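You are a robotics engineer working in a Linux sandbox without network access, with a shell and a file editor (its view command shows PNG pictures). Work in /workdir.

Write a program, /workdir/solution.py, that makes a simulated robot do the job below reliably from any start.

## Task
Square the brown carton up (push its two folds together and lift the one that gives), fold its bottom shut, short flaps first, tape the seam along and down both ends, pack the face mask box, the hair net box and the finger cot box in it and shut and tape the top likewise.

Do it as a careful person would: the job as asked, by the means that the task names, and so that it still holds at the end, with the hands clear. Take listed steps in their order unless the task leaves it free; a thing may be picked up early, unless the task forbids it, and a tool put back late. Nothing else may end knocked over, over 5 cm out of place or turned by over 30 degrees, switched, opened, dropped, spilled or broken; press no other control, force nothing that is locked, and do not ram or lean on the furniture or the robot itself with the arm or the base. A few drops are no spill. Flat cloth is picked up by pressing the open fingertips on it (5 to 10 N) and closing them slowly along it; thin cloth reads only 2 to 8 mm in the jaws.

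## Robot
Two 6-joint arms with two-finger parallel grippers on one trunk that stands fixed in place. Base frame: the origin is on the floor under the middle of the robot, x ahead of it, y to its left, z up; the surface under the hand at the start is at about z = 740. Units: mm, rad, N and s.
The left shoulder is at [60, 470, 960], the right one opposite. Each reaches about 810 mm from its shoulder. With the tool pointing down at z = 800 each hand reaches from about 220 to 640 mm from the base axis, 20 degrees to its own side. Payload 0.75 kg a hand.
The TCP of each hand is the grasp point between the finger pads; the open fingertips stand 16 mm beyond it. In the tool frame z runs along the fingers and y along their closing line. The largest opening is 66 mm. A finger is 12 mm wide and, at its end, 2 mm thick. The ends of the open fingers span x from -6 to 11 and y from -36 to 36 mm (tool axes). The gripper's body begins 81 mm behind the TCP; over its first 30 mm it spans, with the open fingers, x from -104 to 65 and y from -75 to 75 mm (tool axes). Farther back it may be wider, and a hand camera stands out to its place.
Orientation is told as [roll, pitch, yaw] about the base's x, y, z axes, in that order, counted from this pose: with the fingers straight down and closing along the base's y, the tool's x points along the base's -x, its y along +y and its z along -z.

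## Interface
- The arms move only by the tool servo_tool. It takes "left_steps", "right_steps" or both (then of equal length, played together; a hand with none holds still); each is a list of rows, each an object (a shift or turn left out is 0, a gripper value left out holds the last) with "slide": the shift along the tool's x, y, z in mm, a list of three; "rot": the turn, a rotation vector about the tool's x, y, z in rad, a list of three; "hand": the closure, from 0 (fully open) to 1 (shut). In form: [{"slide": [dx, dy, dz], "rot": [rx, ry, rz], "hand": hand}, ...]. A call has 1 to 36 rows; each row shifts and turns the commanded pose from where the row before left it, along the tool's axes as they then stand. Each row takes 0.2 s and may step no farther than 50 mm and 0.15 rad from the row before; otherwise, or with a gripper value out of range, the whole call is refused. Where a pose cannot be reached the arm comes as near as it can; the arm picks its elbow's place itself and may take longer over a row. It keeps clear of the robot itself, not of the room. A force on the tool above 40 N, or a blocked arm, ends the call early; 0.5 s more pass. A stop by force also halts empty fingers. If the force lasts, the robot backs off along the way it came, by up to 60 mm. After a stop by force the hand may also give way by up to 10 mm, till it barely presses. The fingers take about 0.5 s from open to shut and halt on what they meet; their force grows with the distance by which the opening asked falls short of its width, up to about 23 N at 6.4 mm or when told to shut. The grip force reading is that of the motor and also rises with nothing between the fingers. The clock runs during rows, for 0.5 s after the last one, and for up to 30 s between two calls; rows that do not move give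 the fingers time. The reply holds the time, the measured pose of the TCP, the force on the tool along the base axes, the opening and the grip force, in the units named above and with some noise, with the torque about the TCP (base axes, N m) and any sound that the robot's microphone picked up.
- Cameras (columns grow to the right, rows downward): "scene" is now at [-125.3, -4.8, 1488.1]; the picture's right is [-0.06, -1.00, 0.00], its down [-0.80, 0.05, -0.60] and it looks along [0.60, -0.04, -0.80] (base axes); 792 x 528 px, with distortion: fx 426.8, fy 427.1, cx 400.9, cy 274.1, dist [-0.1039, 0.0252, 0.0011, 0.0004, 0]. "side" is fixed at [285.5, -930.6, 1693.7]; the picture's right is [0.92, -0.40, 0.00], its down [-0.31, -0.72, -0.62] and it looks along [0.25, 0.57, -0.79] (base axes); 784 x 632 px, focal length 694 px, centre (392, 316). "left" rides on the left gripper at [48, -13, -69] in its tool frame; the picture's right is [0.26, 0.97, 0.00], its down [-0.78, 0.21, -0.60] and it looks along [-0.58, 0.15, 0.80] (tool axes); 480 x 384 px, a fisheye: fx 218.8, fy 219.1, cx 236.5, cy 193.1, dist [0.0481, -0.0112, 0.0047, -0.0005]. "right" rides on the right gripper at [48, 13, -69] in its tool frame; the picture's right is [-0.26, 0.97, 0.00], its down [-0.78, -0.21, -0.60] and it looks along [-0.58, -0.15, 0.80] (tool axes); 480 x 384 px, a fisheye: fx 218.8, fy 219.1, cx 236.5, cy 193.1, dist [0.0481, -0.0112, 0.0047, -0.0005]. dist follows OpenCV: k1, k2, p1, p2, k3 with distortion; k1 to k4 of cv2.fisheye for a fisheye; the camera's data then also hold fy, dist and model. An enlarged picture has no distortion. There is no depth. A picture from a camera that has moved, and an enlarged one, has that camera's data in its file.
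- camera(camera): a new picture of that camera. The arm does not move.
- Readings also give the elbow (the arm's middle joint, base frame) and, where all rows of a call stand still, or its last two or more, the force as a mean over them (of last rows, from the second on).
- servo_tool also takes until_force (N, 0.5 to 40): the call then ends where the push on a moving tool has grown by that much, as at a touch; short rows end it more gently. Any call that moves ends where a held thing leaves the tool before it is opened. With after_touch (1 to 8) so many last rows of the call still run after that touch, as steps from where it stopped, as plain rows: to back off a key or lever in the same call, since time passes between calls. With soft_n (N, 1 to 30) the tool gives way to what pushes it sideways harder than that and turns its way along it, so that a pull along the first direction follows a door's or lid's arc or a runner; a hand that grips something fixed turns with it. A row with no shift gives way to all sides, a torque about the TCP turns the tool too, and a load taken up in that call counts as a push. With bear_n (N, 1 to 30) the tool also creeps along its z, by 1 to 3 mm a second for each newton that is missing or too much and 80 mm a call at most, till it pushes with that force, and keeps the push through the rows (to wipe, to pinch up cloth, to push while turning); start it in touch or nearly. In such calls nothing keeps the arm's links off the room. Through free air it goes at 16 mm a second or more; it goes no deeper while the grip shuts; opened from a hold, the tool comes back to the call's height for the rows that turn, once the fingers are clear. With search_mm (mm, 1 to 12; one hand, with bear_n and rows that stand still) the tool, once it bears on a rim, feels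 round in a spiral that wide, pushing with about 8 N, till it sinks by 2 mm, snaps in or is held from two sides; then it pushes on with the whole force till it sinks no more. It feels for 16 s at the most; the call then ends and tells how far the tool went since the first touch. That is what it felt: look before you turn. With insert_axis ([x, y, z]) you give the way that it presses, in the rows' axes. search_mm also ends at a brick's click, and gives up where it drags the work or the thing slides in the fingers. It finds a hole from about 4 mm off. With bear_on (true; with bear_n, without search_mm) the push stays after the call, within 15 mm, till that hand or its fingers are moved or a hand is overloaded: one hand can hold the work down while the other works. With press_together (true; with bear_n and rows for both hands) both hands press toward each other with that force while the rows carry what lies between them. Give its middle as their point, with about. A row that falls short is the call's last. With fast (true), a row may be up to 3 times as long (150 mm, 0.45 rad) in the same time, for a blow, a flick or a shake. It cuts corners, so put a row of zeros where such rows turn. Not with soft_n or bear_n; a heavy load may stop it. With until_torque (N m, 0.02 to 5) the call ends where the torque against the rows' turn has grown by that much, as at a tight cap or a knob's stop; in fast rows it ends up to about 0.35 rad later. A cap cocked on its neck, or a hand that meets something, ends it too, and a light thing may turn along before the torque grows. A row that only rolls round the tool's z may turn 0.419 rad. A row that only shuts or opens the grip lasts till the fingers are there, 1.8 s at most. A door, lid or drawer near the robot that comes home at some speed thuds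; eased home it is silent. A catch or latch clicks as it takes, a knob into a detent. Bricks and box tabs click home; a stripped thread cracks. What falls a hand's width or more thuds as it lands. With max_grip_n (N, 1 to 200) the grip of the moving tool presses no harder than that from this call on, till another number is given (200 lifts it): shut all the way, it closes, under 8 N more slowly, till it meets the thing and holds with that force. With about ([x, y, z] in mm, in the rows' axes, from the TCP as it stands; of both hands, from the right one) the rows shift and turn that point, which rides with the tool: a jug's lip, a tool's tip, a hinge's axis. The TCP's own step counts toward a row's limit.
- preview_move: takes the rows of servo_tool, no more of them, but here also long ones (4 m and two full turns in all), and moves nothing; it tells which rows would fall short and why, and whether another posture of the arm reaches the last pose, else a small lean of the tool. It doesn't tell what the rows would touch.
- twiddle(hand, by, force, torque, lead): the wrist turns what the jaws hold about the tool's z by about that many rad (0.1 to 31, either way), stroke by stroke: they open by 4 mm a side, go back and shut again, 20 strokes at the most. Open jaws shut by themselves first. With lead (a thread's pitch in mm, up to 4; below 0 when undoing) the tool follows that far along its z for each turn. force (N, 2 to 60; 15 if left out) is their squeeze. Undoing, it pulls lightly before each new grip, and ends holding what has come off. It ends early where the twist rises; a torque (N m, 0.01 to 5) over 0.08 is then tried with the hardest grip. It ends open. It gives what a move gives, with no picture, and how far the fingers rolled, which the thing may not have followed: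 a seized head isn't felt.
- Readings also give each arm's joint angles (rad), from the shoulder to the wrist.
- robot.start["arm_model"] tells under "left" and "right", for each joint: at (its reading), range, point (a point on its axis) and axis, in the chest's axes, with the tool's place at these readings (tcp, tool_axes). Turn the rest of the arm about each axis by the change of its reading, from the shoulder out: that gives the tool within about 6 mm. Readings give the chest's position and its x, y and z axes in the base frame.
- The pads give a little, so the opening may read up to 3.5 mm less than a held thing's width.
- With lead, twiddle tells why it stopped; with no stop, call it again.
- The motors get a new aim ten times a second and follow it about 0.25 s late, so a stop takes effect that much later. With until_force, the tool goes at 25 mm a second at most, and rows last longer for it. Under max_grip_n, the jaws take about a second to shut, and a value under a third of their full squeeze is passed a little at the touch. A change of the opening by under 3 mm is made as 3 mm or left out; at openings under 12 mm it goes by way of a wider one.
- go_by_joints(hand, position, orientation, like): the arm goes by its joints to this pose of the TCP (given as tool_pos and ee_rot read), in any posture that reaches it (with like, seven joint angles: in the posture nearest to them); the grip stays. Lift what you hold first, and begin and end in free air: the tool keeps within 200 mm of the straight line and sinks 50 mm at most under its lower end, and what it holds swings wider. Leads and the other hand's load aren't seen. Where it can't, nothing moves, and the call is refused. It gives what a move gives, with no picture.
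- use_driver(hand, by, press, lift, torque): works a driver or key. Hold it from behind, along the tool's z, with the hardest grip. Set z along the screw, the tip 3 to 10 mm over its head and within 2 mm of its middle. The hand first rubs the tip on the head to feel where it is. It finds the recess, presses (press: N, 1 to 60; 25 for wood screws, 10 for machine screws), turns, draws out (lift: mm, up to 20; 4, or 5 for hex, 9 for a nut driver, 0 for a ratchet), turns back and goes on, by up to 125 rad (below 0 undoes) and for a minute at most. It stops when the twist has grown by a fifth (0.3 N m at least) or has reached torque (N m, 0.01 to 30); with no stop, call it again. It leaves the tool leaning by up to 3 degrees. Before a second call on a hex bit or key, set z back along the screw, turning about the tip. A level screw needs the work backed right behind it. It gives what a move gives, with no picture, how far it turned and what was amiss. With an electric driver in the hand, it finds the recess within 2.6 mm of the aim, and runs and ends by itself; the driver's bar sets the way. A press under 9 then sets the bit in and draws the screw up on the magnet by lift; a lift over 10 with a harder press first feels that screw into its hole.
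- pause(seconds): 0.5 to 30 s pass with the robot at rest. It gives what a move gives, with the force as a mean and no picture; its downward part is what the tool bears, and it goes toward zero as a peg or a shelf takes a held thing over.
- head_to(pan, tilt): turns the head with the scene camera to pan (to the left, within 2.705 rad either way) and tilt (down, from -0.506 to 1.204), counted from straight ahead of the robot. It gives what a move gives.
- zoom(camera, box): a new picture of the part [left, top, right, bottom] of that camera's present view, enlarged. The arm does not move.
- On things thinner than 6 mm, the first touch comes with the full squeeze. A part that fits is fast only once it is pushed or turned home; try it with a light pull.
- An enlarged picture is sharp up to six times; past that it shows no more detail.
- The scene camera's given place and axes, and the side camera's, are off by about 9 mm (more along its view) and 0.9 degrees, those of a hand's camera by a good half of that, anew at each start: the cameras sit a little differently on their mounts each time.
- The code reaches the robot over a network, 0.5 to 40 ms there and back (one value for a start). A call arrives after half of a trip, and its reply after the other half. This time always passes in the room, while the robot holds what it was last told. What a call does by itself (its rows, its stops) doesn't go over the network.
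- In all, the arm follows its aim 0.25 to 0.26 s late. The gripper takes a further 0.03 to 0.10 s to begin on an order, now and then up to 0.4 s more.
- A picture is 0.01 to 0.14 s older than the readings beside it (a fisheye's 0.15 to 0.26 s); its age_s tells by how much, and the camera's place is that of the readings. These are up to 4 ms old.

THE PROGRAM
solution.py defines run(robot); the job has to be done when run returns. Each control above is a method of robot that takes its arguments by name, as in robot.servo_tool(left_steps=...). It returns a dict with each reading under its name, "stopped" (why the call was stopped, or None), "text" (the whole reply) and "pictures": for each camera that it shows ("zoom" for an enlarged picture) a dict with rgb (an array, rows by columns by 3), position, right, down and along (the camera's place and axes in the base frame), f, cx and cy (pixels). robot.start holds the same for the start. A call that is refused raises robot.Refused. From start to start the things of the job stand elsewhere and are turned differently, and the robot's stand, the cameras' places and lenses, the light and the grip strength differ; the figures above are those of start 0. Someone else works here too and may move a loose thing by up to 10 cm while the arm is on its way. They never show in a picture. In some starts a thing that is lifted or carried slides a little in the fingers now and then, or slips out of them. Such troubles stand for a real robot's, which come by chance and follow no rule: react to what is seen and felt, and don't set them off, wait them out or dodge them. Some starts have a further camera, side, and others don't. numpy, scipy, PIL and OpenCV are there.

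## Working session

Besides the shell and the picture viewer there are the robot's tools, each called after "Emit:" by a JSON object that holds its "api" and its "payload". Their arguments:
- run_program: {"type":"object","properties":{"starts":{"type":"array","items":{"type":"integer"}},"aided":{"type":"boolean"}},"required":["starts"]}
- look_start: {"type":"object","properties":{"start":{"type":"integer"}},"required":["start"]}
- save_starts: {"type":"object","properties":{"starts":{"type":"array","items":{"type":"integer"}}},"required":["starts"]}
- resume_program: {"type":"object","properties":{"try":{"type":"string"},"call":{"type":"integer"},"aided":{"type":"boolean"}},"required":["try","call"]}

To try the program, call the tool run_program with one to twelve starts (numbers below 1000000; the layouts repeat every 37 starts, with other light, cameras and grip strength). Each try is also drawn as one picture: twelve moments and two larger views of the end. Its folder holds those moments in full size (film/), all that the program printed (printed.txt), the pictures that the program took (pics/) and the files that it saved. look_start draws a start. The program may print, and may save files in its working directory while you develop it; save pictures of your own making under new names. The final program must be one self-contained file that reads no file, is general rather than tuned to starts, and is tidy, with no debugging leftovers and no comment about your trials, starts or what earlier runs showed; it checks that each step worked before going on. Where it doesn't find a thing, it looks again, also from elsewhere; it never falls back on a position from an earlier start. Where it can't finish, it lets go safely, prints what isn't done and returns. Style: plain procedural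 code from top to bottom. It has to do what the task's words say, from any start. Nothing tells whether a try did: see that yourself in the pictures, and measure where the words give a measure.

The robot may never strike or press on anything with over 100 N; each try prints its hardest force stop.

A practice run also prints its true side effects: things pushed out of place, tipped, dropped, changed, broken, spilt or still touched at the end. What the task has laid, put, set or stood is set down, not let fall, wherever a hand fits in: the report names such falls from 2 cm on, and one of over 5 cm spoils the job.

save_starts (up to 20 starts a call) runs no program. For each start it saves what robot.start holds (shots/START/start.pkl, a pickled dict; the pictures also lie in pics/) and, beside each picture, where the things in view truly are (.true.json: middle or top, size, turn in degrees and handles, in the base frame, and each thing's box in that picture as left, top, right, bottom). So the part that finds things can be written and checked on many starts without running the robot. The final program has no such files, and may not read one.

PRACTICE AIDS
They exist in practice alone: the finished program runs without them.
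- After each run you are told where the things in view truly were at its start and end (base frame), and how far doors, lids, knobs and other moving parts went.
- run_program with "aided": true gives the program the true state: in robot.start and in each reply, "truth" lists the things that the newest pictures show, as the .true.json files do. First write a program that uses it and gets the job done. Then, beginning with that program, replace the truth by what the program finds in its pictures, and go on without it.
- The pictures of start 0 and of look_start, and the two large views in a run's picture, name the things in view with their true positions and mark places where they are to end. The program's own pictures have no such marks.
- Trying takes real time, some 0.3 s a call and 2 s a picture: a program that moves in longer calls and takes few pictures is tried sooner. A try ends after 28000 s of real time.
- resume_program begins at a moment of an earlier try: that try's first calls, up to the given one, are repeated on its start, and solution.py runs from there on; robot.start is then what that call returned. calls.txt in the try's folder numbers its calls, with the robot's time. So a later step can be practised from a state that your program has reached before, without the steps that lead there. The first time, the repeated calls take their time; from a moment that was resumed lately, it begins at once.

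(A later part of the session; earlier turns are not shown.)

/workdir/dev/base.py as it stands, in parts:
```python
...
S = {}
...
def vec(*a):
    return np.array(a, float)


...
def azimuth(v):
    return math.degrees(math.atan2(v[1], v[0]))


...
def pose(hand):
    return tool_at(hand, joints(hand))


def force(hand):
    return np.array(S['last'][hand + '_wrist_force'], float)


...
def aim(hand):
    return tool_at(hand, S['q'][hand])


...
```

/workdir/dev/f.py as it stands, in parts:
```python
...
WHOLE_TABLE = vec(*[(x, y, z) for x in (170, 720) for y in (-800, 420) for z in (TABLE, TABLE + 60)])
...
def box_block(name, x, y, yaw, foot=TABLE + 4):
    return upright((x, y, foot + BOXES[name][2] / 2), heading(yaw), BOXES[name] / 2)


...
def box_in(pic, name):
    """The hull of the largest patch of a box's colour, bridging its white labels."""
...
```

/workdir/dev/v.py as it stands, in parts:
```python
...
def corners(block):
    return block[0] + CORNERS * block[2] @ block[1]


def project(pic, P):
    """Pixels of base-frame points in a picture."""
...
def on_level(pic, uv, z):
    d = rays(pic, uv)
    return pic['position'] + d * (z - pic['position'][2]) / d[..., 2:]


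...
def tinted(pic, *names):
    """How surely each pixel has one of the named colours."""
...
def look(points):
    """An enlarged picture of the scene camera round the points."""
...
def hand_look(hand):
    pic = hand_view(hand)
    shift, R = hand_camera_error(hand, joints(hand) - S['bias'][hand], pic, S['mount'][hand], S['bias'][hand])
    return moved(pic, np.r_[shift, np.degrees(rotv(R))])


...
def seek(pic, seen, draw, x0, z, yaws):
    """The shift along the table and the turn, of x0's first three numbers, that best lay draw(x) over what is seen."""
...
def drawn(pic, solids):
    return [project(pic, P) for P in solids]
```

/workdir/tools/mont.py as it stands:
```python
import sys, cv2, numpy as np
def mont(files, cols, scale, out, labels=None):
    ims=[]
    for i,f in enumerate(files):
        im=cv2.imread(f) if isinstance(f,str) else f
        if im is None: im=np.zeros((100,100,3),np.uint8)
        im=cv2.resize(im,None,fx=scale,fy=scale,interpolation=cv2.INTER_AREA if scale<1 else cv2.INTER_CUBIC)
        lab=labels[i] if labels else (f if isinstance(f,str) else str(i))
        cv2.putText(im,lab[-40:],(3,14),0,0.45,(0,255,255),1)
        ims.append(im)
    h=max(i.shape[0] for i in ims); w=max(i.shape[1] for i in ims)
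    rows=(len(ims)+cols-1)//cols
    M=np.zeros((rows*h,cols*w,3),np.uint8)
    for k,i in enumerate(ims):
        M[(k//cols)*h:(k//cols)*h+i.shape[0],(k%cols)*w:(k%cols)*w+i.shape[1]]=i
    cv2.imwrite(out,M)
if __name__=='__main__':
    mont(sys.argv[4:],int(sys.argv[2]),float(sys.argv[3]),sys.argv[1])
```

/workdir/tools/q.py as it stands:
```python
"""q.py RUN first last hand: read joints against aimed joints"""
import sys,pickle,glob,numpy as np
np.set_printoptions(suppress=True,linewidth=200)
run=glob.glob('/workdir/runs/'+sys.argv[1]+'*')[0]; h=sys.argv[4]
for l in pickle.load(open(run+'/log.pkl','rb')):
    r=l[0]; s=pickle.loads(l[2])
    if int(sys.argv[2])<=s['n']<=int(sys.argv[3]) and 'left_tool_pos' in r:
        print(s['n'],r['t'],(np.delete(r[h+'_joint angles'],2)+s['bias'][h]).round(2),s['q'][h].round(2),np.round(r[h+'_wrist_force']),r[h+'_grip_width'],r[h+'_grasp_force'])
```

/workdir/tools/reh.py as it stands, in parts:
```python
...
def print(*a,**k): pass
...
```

View /workdir/view/m.png

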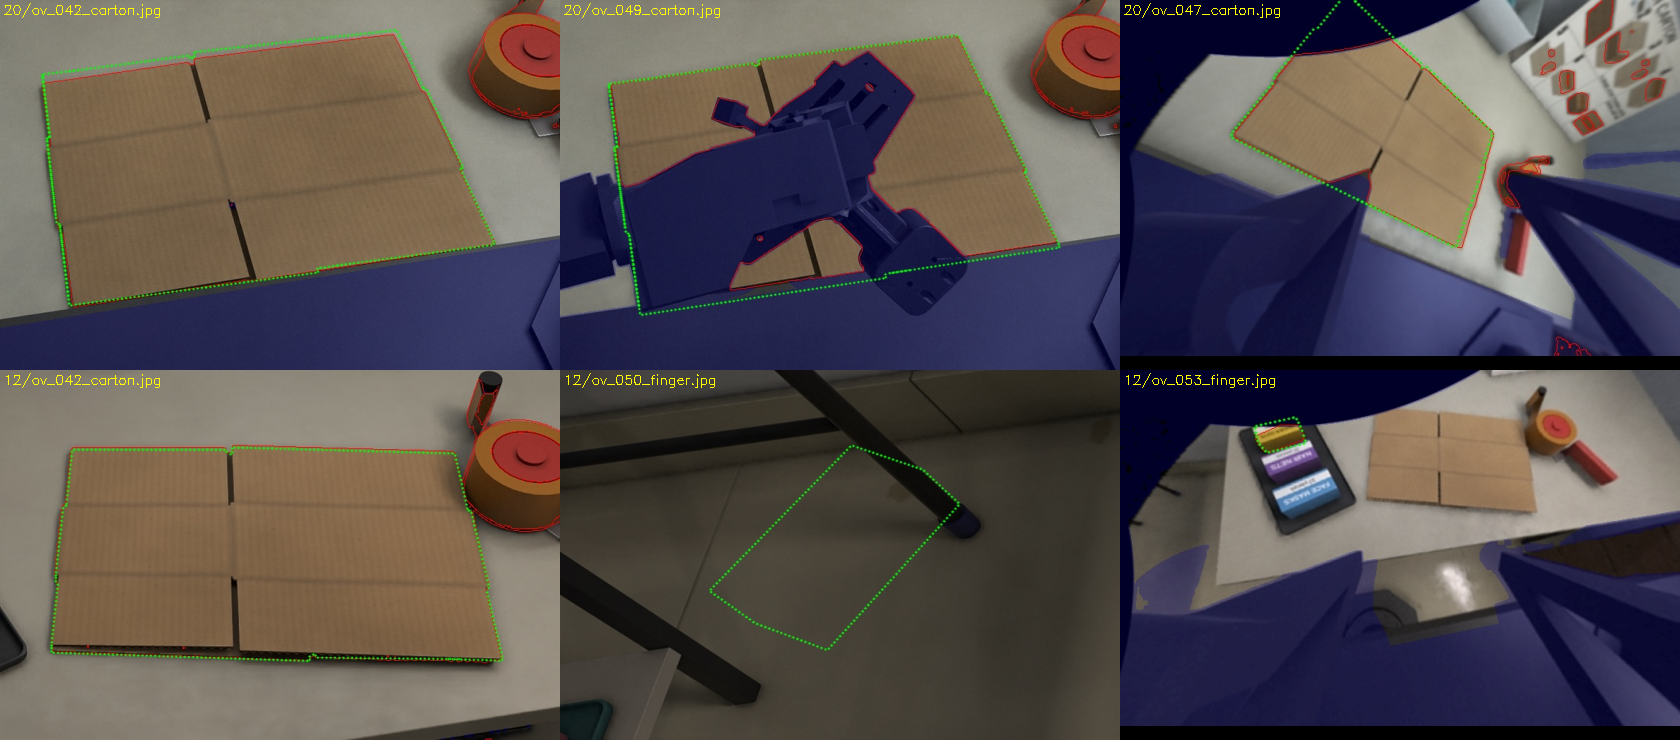

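```bash
cd /workdir; cat > tools/rp.py <<'E'
"""offline replay of pictures: exec this, then load(run, call) -> developed picture, with S as it was"""
import pickle,glob,json,os,sys,time
src=''.join(open('/workdir/dev/%s.py'%f).read() for f in ('base','v','f','cal','dbg','s1','s2','s3','s4')); exec(src)
exec(open('/workdir/tools/mont.py').read().split("if __name__")[0])
np.set_printoptions(suppress=True,linewidth=200,precision=2)
log_reply=lambda r:None
LOGS={}
def rundir(run): return glob.glob('/workdir/runs/'+run)[0] if glob.glob('/workdir/runs/'+run) else glob.glob('/workdir/runs/'+run+'*')[0]
def state(run,call):
    d=rundir(run)
    if d not in LOGS: LOGS[d]=[(l[0],pickle.loads(l[2])) for l in pickle.load(open(d+'/log.pkl','rb'))]
    for r,s in LOGS[d]:
        if 'left_tool_pos' in r: last=r
        if 'truth' in r: tr=r['truth']
        if s['n']==call: break
    S.clear(); S.update(pickle.loads(pickle.dumps(s))); S['last']=last
    try: S['truth']=tr
    except NameError: pass
    return d
def rawpic(d,call):
    f=glob.glob(d+'/pics/%03d_*.png'%call)[0]; p=json.load(open(f[:-3]+'json')); p['rgb']=cv2.imread(f)[:,:,::-1].copy()
    for k in ('position','right','down','along'): p[k]=np.array(p[k],float)
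    return f.split('_')[-1][:-4],p
class One:
    def __init__(s,k,p): s.r={'pictures':{k:p}}
    def zoom(s,**k): return s.r
    def camera(s,**k): return s.r
def load(run,call):
    d=state(run,call); k,p=rawpic(d,call); S['robot']=One(k,p)
    return look(WHOLE_TABLE) if k=='zoom' else hand_look(k)
def show(ims,cols=3,w=560,names=None):
    mont([cv2.resize(i,(w,int(w*i.shape[0]/i.shape[1])),interpolation=cv2.INTER_AREA) for i in ims],cols,1,'/workdir/view/m.png',names or ['']*len(ims))
E
python3 - <<'E'
exec(open('/workdir/tools/rp.py').read())
pic=load('080_start12',49)
u=project(pic,vec(625,125,778)).astype(int); print(u)
for du in ((0,0),(4,4),(-4,5),(0,9),(0,-5)): 
    x,y=u+du; print(pic['rgb'][y,x],pic['hue'][y,x].round(),pic['chroma'][y,x].round(2),pic['light'][y,x].round(2))
m=tinted(pic,'finger cot')>.4; print(m.sum(),np.percentile(pic['light'][m],[10,50,90]))
im=pic['rgb'][:,:,::-1].copy(); im[m]=(0,0,255)
show([im,cv2.imread('/workdir/runs/080_start25/ov_179_carton.jpg')],2,800)
for n in range(54,66):
    state('080_start25',n); r=S['last']; print(n,pose('right')[0].round(),np.round(aim('right')[0]),np.degrees(np.arccos(-pose('right')[1][2,2])).round(),force('right').round(),azimuth(pose('right')[1][:,1]).__round__())
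for n in range(184,190):
    state('080_start25',n); r=S['last']; print(n,pose('right')[0].round(),np.round(aim('right')[0]),np.degrees(np.arccos(-pose('right')[1][2,2])).round(),force('right').round(),azimuth(pose('right')[1][:,1]).__round__())
E
grep -E "SEEN carton|PLAN|CAL" runs/080_start25/notes.txt | cut -c1-70 | awk 'NR>2 && NR<24'
```

```text
42 CAL 15 / 15 rms0.40 scene [-7.6 -0.4 8.6 -0.2 0.4 0.1] L [0.9 0.1 -
52 PLAN work [365 -195 -65] cost0.00 [1 1 1]
54 SEEN carton [416 -72 10] bad0.09 d0.5
54 PLAN square [410 -165 -80 65] cost0.29 [1. 1. 1. 0.9 1. 1. 1. 0.9]
56 SEEN carton [416 -72 10] bad0.09 d0.5
59 SEEN carton [416 -72 10] bad0.11 d0.7 c[411 -71 747] yaw10 sh2 B0/-
67 SEEN carton [396 -155 -57] bad0.97 d2.4
69 SEEN carton wide [398 -142 -2] bad0.05 d0.6
69 PLAN square [410 -165 -80 65] cost0.27 [1. 1. 1. 0.9 1. 1. 1. 0.9]
71 SEEN carton [398 -142 -2] bad0.06 d0.6
74 SEEN carton [398 -142 -2] bad0.07 d1.4 c[393 -141 747] yaw-2 sh2 B0
82 SEEN carton [383 -182 -54] bad0.95 d2.1
84 SEEN carton wide [376 -175 -10] bad0.06 d0.6
84 PLAN square [410 -165 -80 65] cost0.26 [1. 1. 1. 0.9 1. 1. 1. 0.9]
86 SEEN carton [377 -175 -10] bad0.05 d0.6
89 SEEN carton [376 -175 -10] bad0.06 d0.9 c[372 -174 747] yaw-10 sh2 
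97 SEEN carton [386 -167 -33] bad0.07 d0.5
97 PLAN square [410 -165 -80 65] cost0.22 [1. 1. 1. 0.9 1. 1. 1. 0.9]
99 SEEN carton [386 -167 -33] bad0.08 d0.5
102 SEEN carton [386 -167 -33] bad0.09 d0.6 c[382 -165 747] yaw-33 sh2
110 SEEN carton [402 -160 -59] bad0.14 d0.5Traceback (most recent call last):
  File "<stdin>", line 2, in <module>
  File "<string>", line 29, in load
  File "<string>", line 21, in rawpic
IndexError: list index out of range
```

View /workdir/view/m.png

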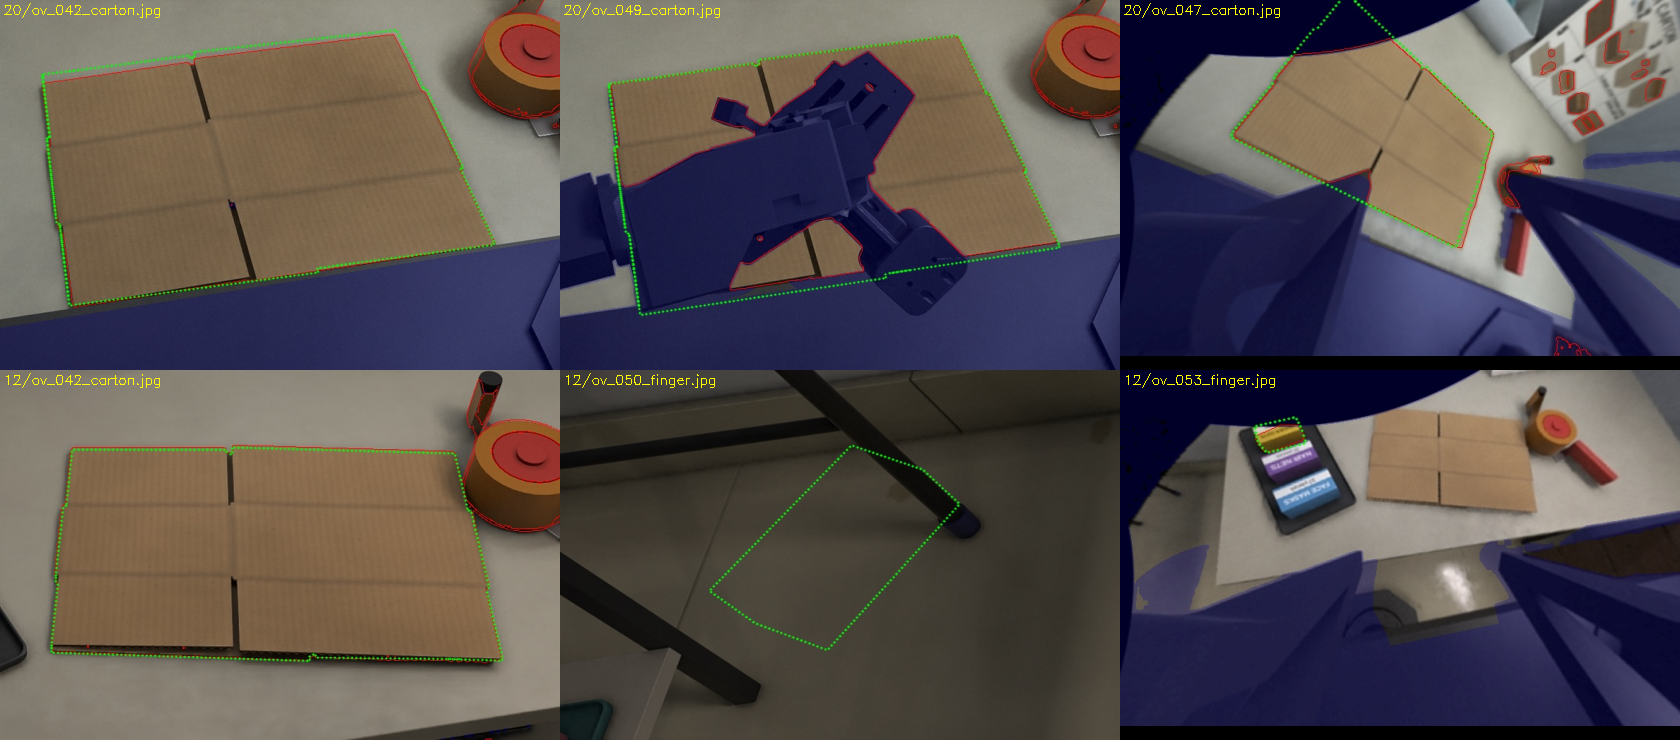

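```bash
cd /workdir; sed -i "s|'/pics/%03d_\*.png'%call)|'/pics/%03d_*.png'%(call+1))|" tools/rp.py; python3 - <<'E'
exec(open('/workdir/tools/rp.py').read())
pic=load('080_start12',49)
u=project(pic,vec(625,125,778)).astype(int); print(u)
for du in ((0,0),(4,4),(-4,5),(0,9),(0,-5)): 
    x,y=u+du; print(pic['rgb'][y,x],pic['hue'][y,x].round(),pic['chroma'][y,x].round(2),pic['light'][y,x].round(2))
m=tinted(pic,'finger cot')>.4; print(m.sum(),np.percentile(pic['light'][m],[10,50,90]))
for n in list(range(59,66))+list(range(184,190)):
    state('080_start25',n); r=S['last']; R=pose('right')[1]; print(n,pose('right')[0].round(),np.round(aim('right')[0]),np.degrees(np.arccos(-R[2,2])).round(),force('right').round(),round(azimuth(R[:,1])),'dz %.1f'%(R[2,1]*66))
E
```

```text
[1575 -161]Traceback (most recent call last):
  File "<stdin>", line 5, in <module>
IndexError: index 1575 is out of bounds for axis 1 with size 704
```

```bash
cd /workdir; ls runs/080_start12/pics | grep png | tr '\n' ' '; grep -n "" runs/080_start12/calls.txt | sed -n '44,52p' | cut -c1-100; cat runs/080_start12/pics/008_zoom.json | tr -d ' \n' | cut -c1-400
```

```text
000_left.png 000_right.png 000_scene.png 000_side.png 007_scene.png 008_zoom.png 009_zoom.png 012_left.png 014_left.png 017_left.png 019_left.png 023_left.png 026_left.png 028_left.png 033_right.png 035_right.png 038_right.png 042_right.png 045_right.png 047_right.png 050_right.png 053_zoom.png 054_zoom.png 055_zoom.png 056_zoom.png 057_zoom.png 058_zoom.png 059_zoom.png 061_zoom.png 062_zoom.png 063_zoom.png 067_left.png 070_right.png 44:44 94.5 s zoom
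45:45 94.7 s zoom
46:46 94.9 s zoom
47:47 95.0 s zoom
48:48 95.2 s zoom
49:49 95.3 s zoom
50:50 95.5 s zoom
51:51 100.6 s servo_tool
52:52 104.9 s servo_tool
{"position":[-124.8,-14.1,1489.9],"right":[-0.1692,-0.9856,0.0],"down":[-0.7732,0.1327,-0.6202],"along":[0.6112,-0.1049,-0.7845],"f":477.4,"cx":348.2,"cy":234.9,"age_s":0.117}
```

```bash
cd /workdir; python3 - <<'E'
t=open('tools/rp.py').read()
t=t.replace("f=glob.glob(d+'/pics/%03d_*.png'%(call+1))[0];","C=[int(l.split()[0]) for l in open(d+'/calls.txt') if l.split()[-1] in ('zoom','camera')]; f=sorted(glob.glob(d+'/pics/*.png'),key=lambda f:int(f.split('/')[-1].split('_')[0]))[C.index(call)-len(C)];")
open('tools/rp.py','w').write(t)
E
python3 - <<'E'
exec(open('/workdir/tools/rp.py').read())
pic=load('080_start12',49)
u=project(pic,vec(625,125,778)).astype(int); print(u)
for du in ((0,0),(4,4),(-4,5),(0,9),(0,-5)): 
    x,y=u+du; print(pic['rgb'][y,x],pic['hue'][y,x].round(),pic['chroma'][y,x].round(2),pic['light'][y,x].round(2))
m=tinted(pic,'finger cot')>.4; print(m.sum(),np.percentile(pic['light'][m],[10,50,90]))
for n in list(range(59,66))+list(range(184,190)):
    state('080_start25',n); r=S['last']; R=pose('right')[1]; print(n,pose('right')[0].round(),np.round(aim('right')[0]),np.degrees(np.arccos(-R[2,2])).round(),force('right').round(),round(azimuth(R[:,1])),'dz %.1f'%(R[2,1]*66))
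E
```

```text
[215 173]
[132 106  29] 80.0 0.83 0.94
[163 134  48] 81.0 0.87 1.02
[151 126  47] 81.0 0.92 0.94
[76 57 13] 79.0 1.12 0.55
[138 135 132] -112.0 0.04 1.07
802 [0.44 0.65 1.03]
59 [416. -68. 818.] [416. -70. 816.] 0.0 [-4. -4.  1.] 180 dz 0.0
60 [417. -68. 781.] [416. -70. 778.] 0.0 [1. 1. 2.] 180 dz -0.4
61 [415. -70. 769.] [416. -70. 768.] 0.0 [ 1.  0. 14.] 180 dz -0.1
62 [ 409. -155.  771.] [ 413. -165.  768.] 1.0 [5. 7. 8.] 91 dz 0.5
63 [ 411. -162.  771.] [ 413. -165.  772.] 0.0 [ 3.  3. -2.] 90 dz -0.1
64 [ 410. -164.  820.] [ 413. -165.  826.] 0.0 [-1.  0. -4.] 90 dz -0.4
65 [ 344. -559. 1076.] [ 342. -561. 1076.] 0.0 [ 5. -0.  2.] 72 dz -0.2
184 [ 400. -157.  817.] [ 401. -157.  816.] 0.0 [-4. -4.  1.] 142 dz 0.2
185 [ 402. -155.  781.] [ 401. -157.  778.] 0.0 [ 0. -1.  1.] 142 dz -0.0
186 [ 400. -158.  771.] [ 401. -157.  768.] 0.0 [-2. -2. 15.] 142 dz -0.1
187 [ 409. -153.  772.] [ 412. -164.  768.] 1.0 [-0.  1.  9.] 123 dz 0.4
188 [ 413. -161.  772.] [ 412. -164.  772.] 0.0 [ 4.  4. -3.] 122 dz 0.2
189 [ 411. -162.  821.] [ 412. -164.  826.] 0.0 [-0. -0. -4.] 122 dz 0.1
```

```bash
cd /workdir; python3 tools/q.py 080_start25 249 255 left | cut -c1-150; for n in 0 1 3; do echo == $n; grep -E "SEEN (carton|tray)|CAL|touch|roll|REACH|STOP|MARK" runs/080_start$n/notes.txt | sed 's/ B[-0-9].*//; s/SEEN //' | awk '!s[substr($0,index($0," "),22)]++' | cut -c1-120; done
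```

```text
249 385.5 [ 1.09  0.64  1.79 -0.06  0.29  1.66] [ 1.09  0.64  1.8  -0.06  0.29  1.66] [-5.  8. -0.] 0.0 20.0
250 387.2 [ 1.09  0.64  1.79 -0.05  0.29  1.66] [ 1.09  0.64  1.8  -0.06  0.29  1.66] [-4.  6.  0.] 0.0 20.0
251 388.9 [ 1.09  0.67  1.76 -0.11  0.19  1.71] [ 1.09  0.68  1.76 -0.11  0.19  1.71] [-4.  8.  4.] 0.0 20.1
252 390.6 [ 1.09  0.73  1.74 -0.46  0.01  2.06] [ 1.09  0.74  1.73  0.82 -0.03  0.78] [-3.  6.  4.] 0.0 20.1
253 392.2 [ 1.09  0.73  1.74 -0.47 -0.    2.06] [ 1.09  0.75  1.77  0.19 -0.15  1.41] [-2.  6.  4.] 0.0 20.7
254 393.2 [ 1.09  0.73  1.74 -0.47 -0.    2.06] [ 1.09  0.75  1.77  0.19 -0.15  1.41] [-3.  5.  4.] 0.0 20.9
255 393.9 [ 1.09  0.73  1.74 -0.48 -0.01  2.07] [ 1.11  0.28  2.33  0.12 -0.43  1.5 ] [-4.  4.  4.] 0.0 20.3
== 0
8 carton wide [408 -141 -90] bad0.07 d0.4 c[403 -170 749] yaw-90 sh2
42 carton [408 -141 -90] bad0.07 d0.4 c[403 -170 749] yaw-90 sh2
42 CAL 15 / 15 rms0.47 scene [4. -11.7 -3.5 -0.7 0.1 -0.9] L [-0.1 0.7 -0.8 0.4 -0.4 -2.8] R [-0.8 -0.3 -0. 1.6 0.2 0.1]
51 tray [430 231 74] bad0.22 d2.9
54 carton [405 -169 -90] bad0.02 d0.3 c[403 -170 749] yaw-90 sh2
67 carton [462 -162 -76] bad0.03 d0.3
80 carton [465 -161 -75] bad0.03 d0.4
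117 CAL 30 / 30 rms0.51 scene [2.9 -11.8 -3.4 -0.7 0.1 -0.9] L [-0.1 0.4 -0.5 0.4 -0.4 -2.8] R [-0.8 -0.2 -0.1 1.6 0.3 0
128 carton [464 -161 -75] bad0.03 d0.4
128 MARK prepared
137 touch 1.9 c[463 -162 747] yaw-75 sh2
169 carton [482 -166 -84 86 42] bad0.02 d0.5 c[482 -167 828] yaw-83 sh86
roll left 0 1.00
roll right 2 0.41
184 rolled c[362 -195 953] yaw-62 sh86
190 MARK standing
192 carton [361 -191 -62 85 40 1 -2 1] bad0.05 d0.5 c[361 -193 876] yaw-61 sh85
234 rolled c[363 -194 877] yaw-62 sh88
255 MARK shut c[361 -195 876] yaw-62 sh88
== 1
8 carton wide [450 -308 -41] bad0.20 d0.6 c[446 -296 747] yaw-41 sh2
41 carton [450 -308 -41] bad0.19 d0.6 c[446 -296 747] yaw-41 sh2
41 CAL 15 / 15 rms0.40 scene [-3.6 0.1 2.4 0.8 0.2 -0.2] L [1.4 -0. 0.4 -2.7 -1. 2.5] R [-0.1 -0.1 -0.1 -0.3 2.6 0.1]
50 tray [404 95 54] bad0.23 d4.5
53 carton [439 -296 -42] bad0.06 d0.4 c[446 -296 747] yaw-41 sh2
66 carton [353 -265 -59] bad0.05 d0.5 c[359 -264 748] yaw-59 sh2
79 carton [348 -261 -75] bad0.05 d0.5 c[354 -261 748] yaw-75 sh2
81 carton [348 -262 -75] bad0.03 d0.4 c[354 -261 748] yaw-75 sh2
84 carton [349 -261 -74] bad0.06 d0.4 c[354 -261 747] yaw-74 sh2
92 carton [354 -264 -84] bad0.05 d0.4 c[360 -263 749] yaw-84 sh2
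97 carton [355 -264 -84] bad0.06 d0.3 c[360 -263 747] yaw-84 sh2
105 carton [354 -262 -84] bad0.06 d0.4 c[360 -261 748] yaw-84 sh2
110 carton [355 -261 -84] bad0.07 d0.3 c[360 -261 747] yaw-84 sh2
118 carton [352 -261 -85] bad0.06 d0.4 c[357 -260 749] yaw-84 sh2
150 CAL 30 / 30 rms0.49 scene [-9.1 -3.1 1.2 1. -0.1 -0.3] L [1.5 0.1 0.2 -2.6 -1. 2.3] R [-0.2 -0. -0. -0.3 2.6 0. ]
159 tray [407 99 55] bad0.24 d4.6
161 carton [351 -262 -85] bad0.04 d0.4 c[357 -260 749] yaw-84 sh2
166 carton [352 -262 -85] bad0.07 d0.3 c[358 -260 747] yaw-84 sh2
174 carton [347 -269 -87] bad0.07 d0.3 c[353 -267 749] yaw-87 sh2
179 carton [348 -269 -87] bad0.10 d0.3 c[354 -267 747] yaw-87 sh2
187 carton [348 -269 -88] bad0.07 d0.3 c[353 -267 748] yaw-87 sh2
200 carton [347 -269 -88] bad0.05 d0.3 c[354 -267 748] yaw-88 sh2
213 carton [349 -268 -90] bad0.10 d0.3 c[355 -266 749] yaw-89 sh2
224 MARK prepared
226 carton [348 -268 -90] bad0.06 d0.3 c[355 -266 749] yaw-90 sh2
233 touch -0.3 c[354 -266 747] yaw-90 sh2
265 carton [352 -246 -93 85 42] bad0.02 d0.3 c[358 -244 829] yaw-93 sh86
roll left 0 1.00
roll right 4 1.00
278 rolled c[368 -197 954] yaw-62 sh88
284 MARK standing
286 carton [361 -196 -62 86 42 0 -1 -1] bad0.06 d0.5 c[366 -194 876] yaw-62 sh86
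325 rolled c[371 -194 876] yaw-62 sh88
349 MARK shut c[368 -196 876] yaw-62 sh88
== 3
8 carton wide [266 -227 98] bad0.28 d0.8 c[267 -209 747] yaw-85 sh2
10 carton [266 -222 276] bad0.06 d0.5 c[267 -209 747] yaw-85 sh2
44 CAL 9 / 15 rms0.53 scene [-3.4 8.7 3.7 0.9 0. -0.6] L [-0.1 0.8 -0.2 3.5 -2.8 3.7] R [-0.2 0. -0.8 2.9 1.2 0.2]
53 tray [375 221 -71] bad0.37 d6.6
56 carton [260 -204 274] bad0.05 d0.4 c[267 -209 749] yaw-85 sh2
61 carton [260 -205 274] bad0.05 d0.5 c[267 -209 747] yaw-86 sh2
69 carton [421 -132 267] bad0.29 d0.3
82 carton [422 -131 266] bad0.26 d0.3
95 carton [424 -130 265] bad0.31 d0.3
97 carton [423 -130 265] bad0.30 d0.3
108 carton [425 -130 265] bad0.29 d0.3
155 CAL 23 / 30 rms0.46 scene [0.9 6.2 0.7 0.8 -0.5 -1.2] L [-0.1 0.5 -0.5 2.6 -2.8 2.9] R [-2. -0. -0.5 2.7 0.9 -1. ]
164 tray [391 213 -71] bad0.37 d6.9
166 carton [438 -141 264] bad0.01 d0.3
179 carton [463 -141 270] bad0.02 d0.3
192 carton [464 -141 270] bad0.02 d0.3
205 carton [465 -141 270] bad0.01 d0.3
218 carton [466 -141 270] bad0.02 d0.3
229 MARK prepared
231 carton [466 -142 270] bad0.02 d0.3
238 touch 1.4 c[462 -135 747] yaw-89 sh2
270 carton [486 -115 -98 86 42] bad0.04 d0.5 c[481 -108 828] yaw-97 sh86
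roll left 1 0.82
roll right 3 1.00
284 rolled c[359 -191 954] yaw-62 sh87
290 MARK standing
292 carton [361 -194 -62 85 42 1 -2 1] bad0.05 d0.5 c[357 -188 876] yaw-61 sh86
332 rolled c[359 -189 876] yaw-62 sh88
356 MARK shut c[357 -190 876] yaw-62 sh88
```

```bash
cd /workdir; python3 - <<'E'
exec(open('/workdir/tools/rp.py').read())
pic=load('080_start12',49)
m=np.uint8(tinted(pic,'finger cot')>.4); n,l,st_,c=cv2.connectedComponentsWithStats(m)
for k in np.argsort(-st_[:,4])[1:5]:
    q=l==k; print(st_[k],on_level(pic,c[k],780).round(),[np.median(pic[a][q]).round(2) for a in ('hue','chroma','light')])
pic=load('080_start12',50)
m=np.uint8(tinted(pic,'finger cot')>.4); print(m.sum())
pic=load('080_start12',49); s=box_in(pic,'finger cot'); print(s.sum(), np.argwhere(s>0).mean(0))
sol=lambda x:[corners(box_block('finger cot',*x))]
print(seek(pic,s,lambda x:drawn(pic,sol(x)),vec(420,-150,0),761,range(-180,180,10)))
E
```

```text
[199 163  47  31 802] [606. 111. 780.] [np.float32(79.26), np.float32(0.92), np.float32(0.65)]
0
841.0 [178.71 223.27]
[410.49 554.52 -30.  ]
```

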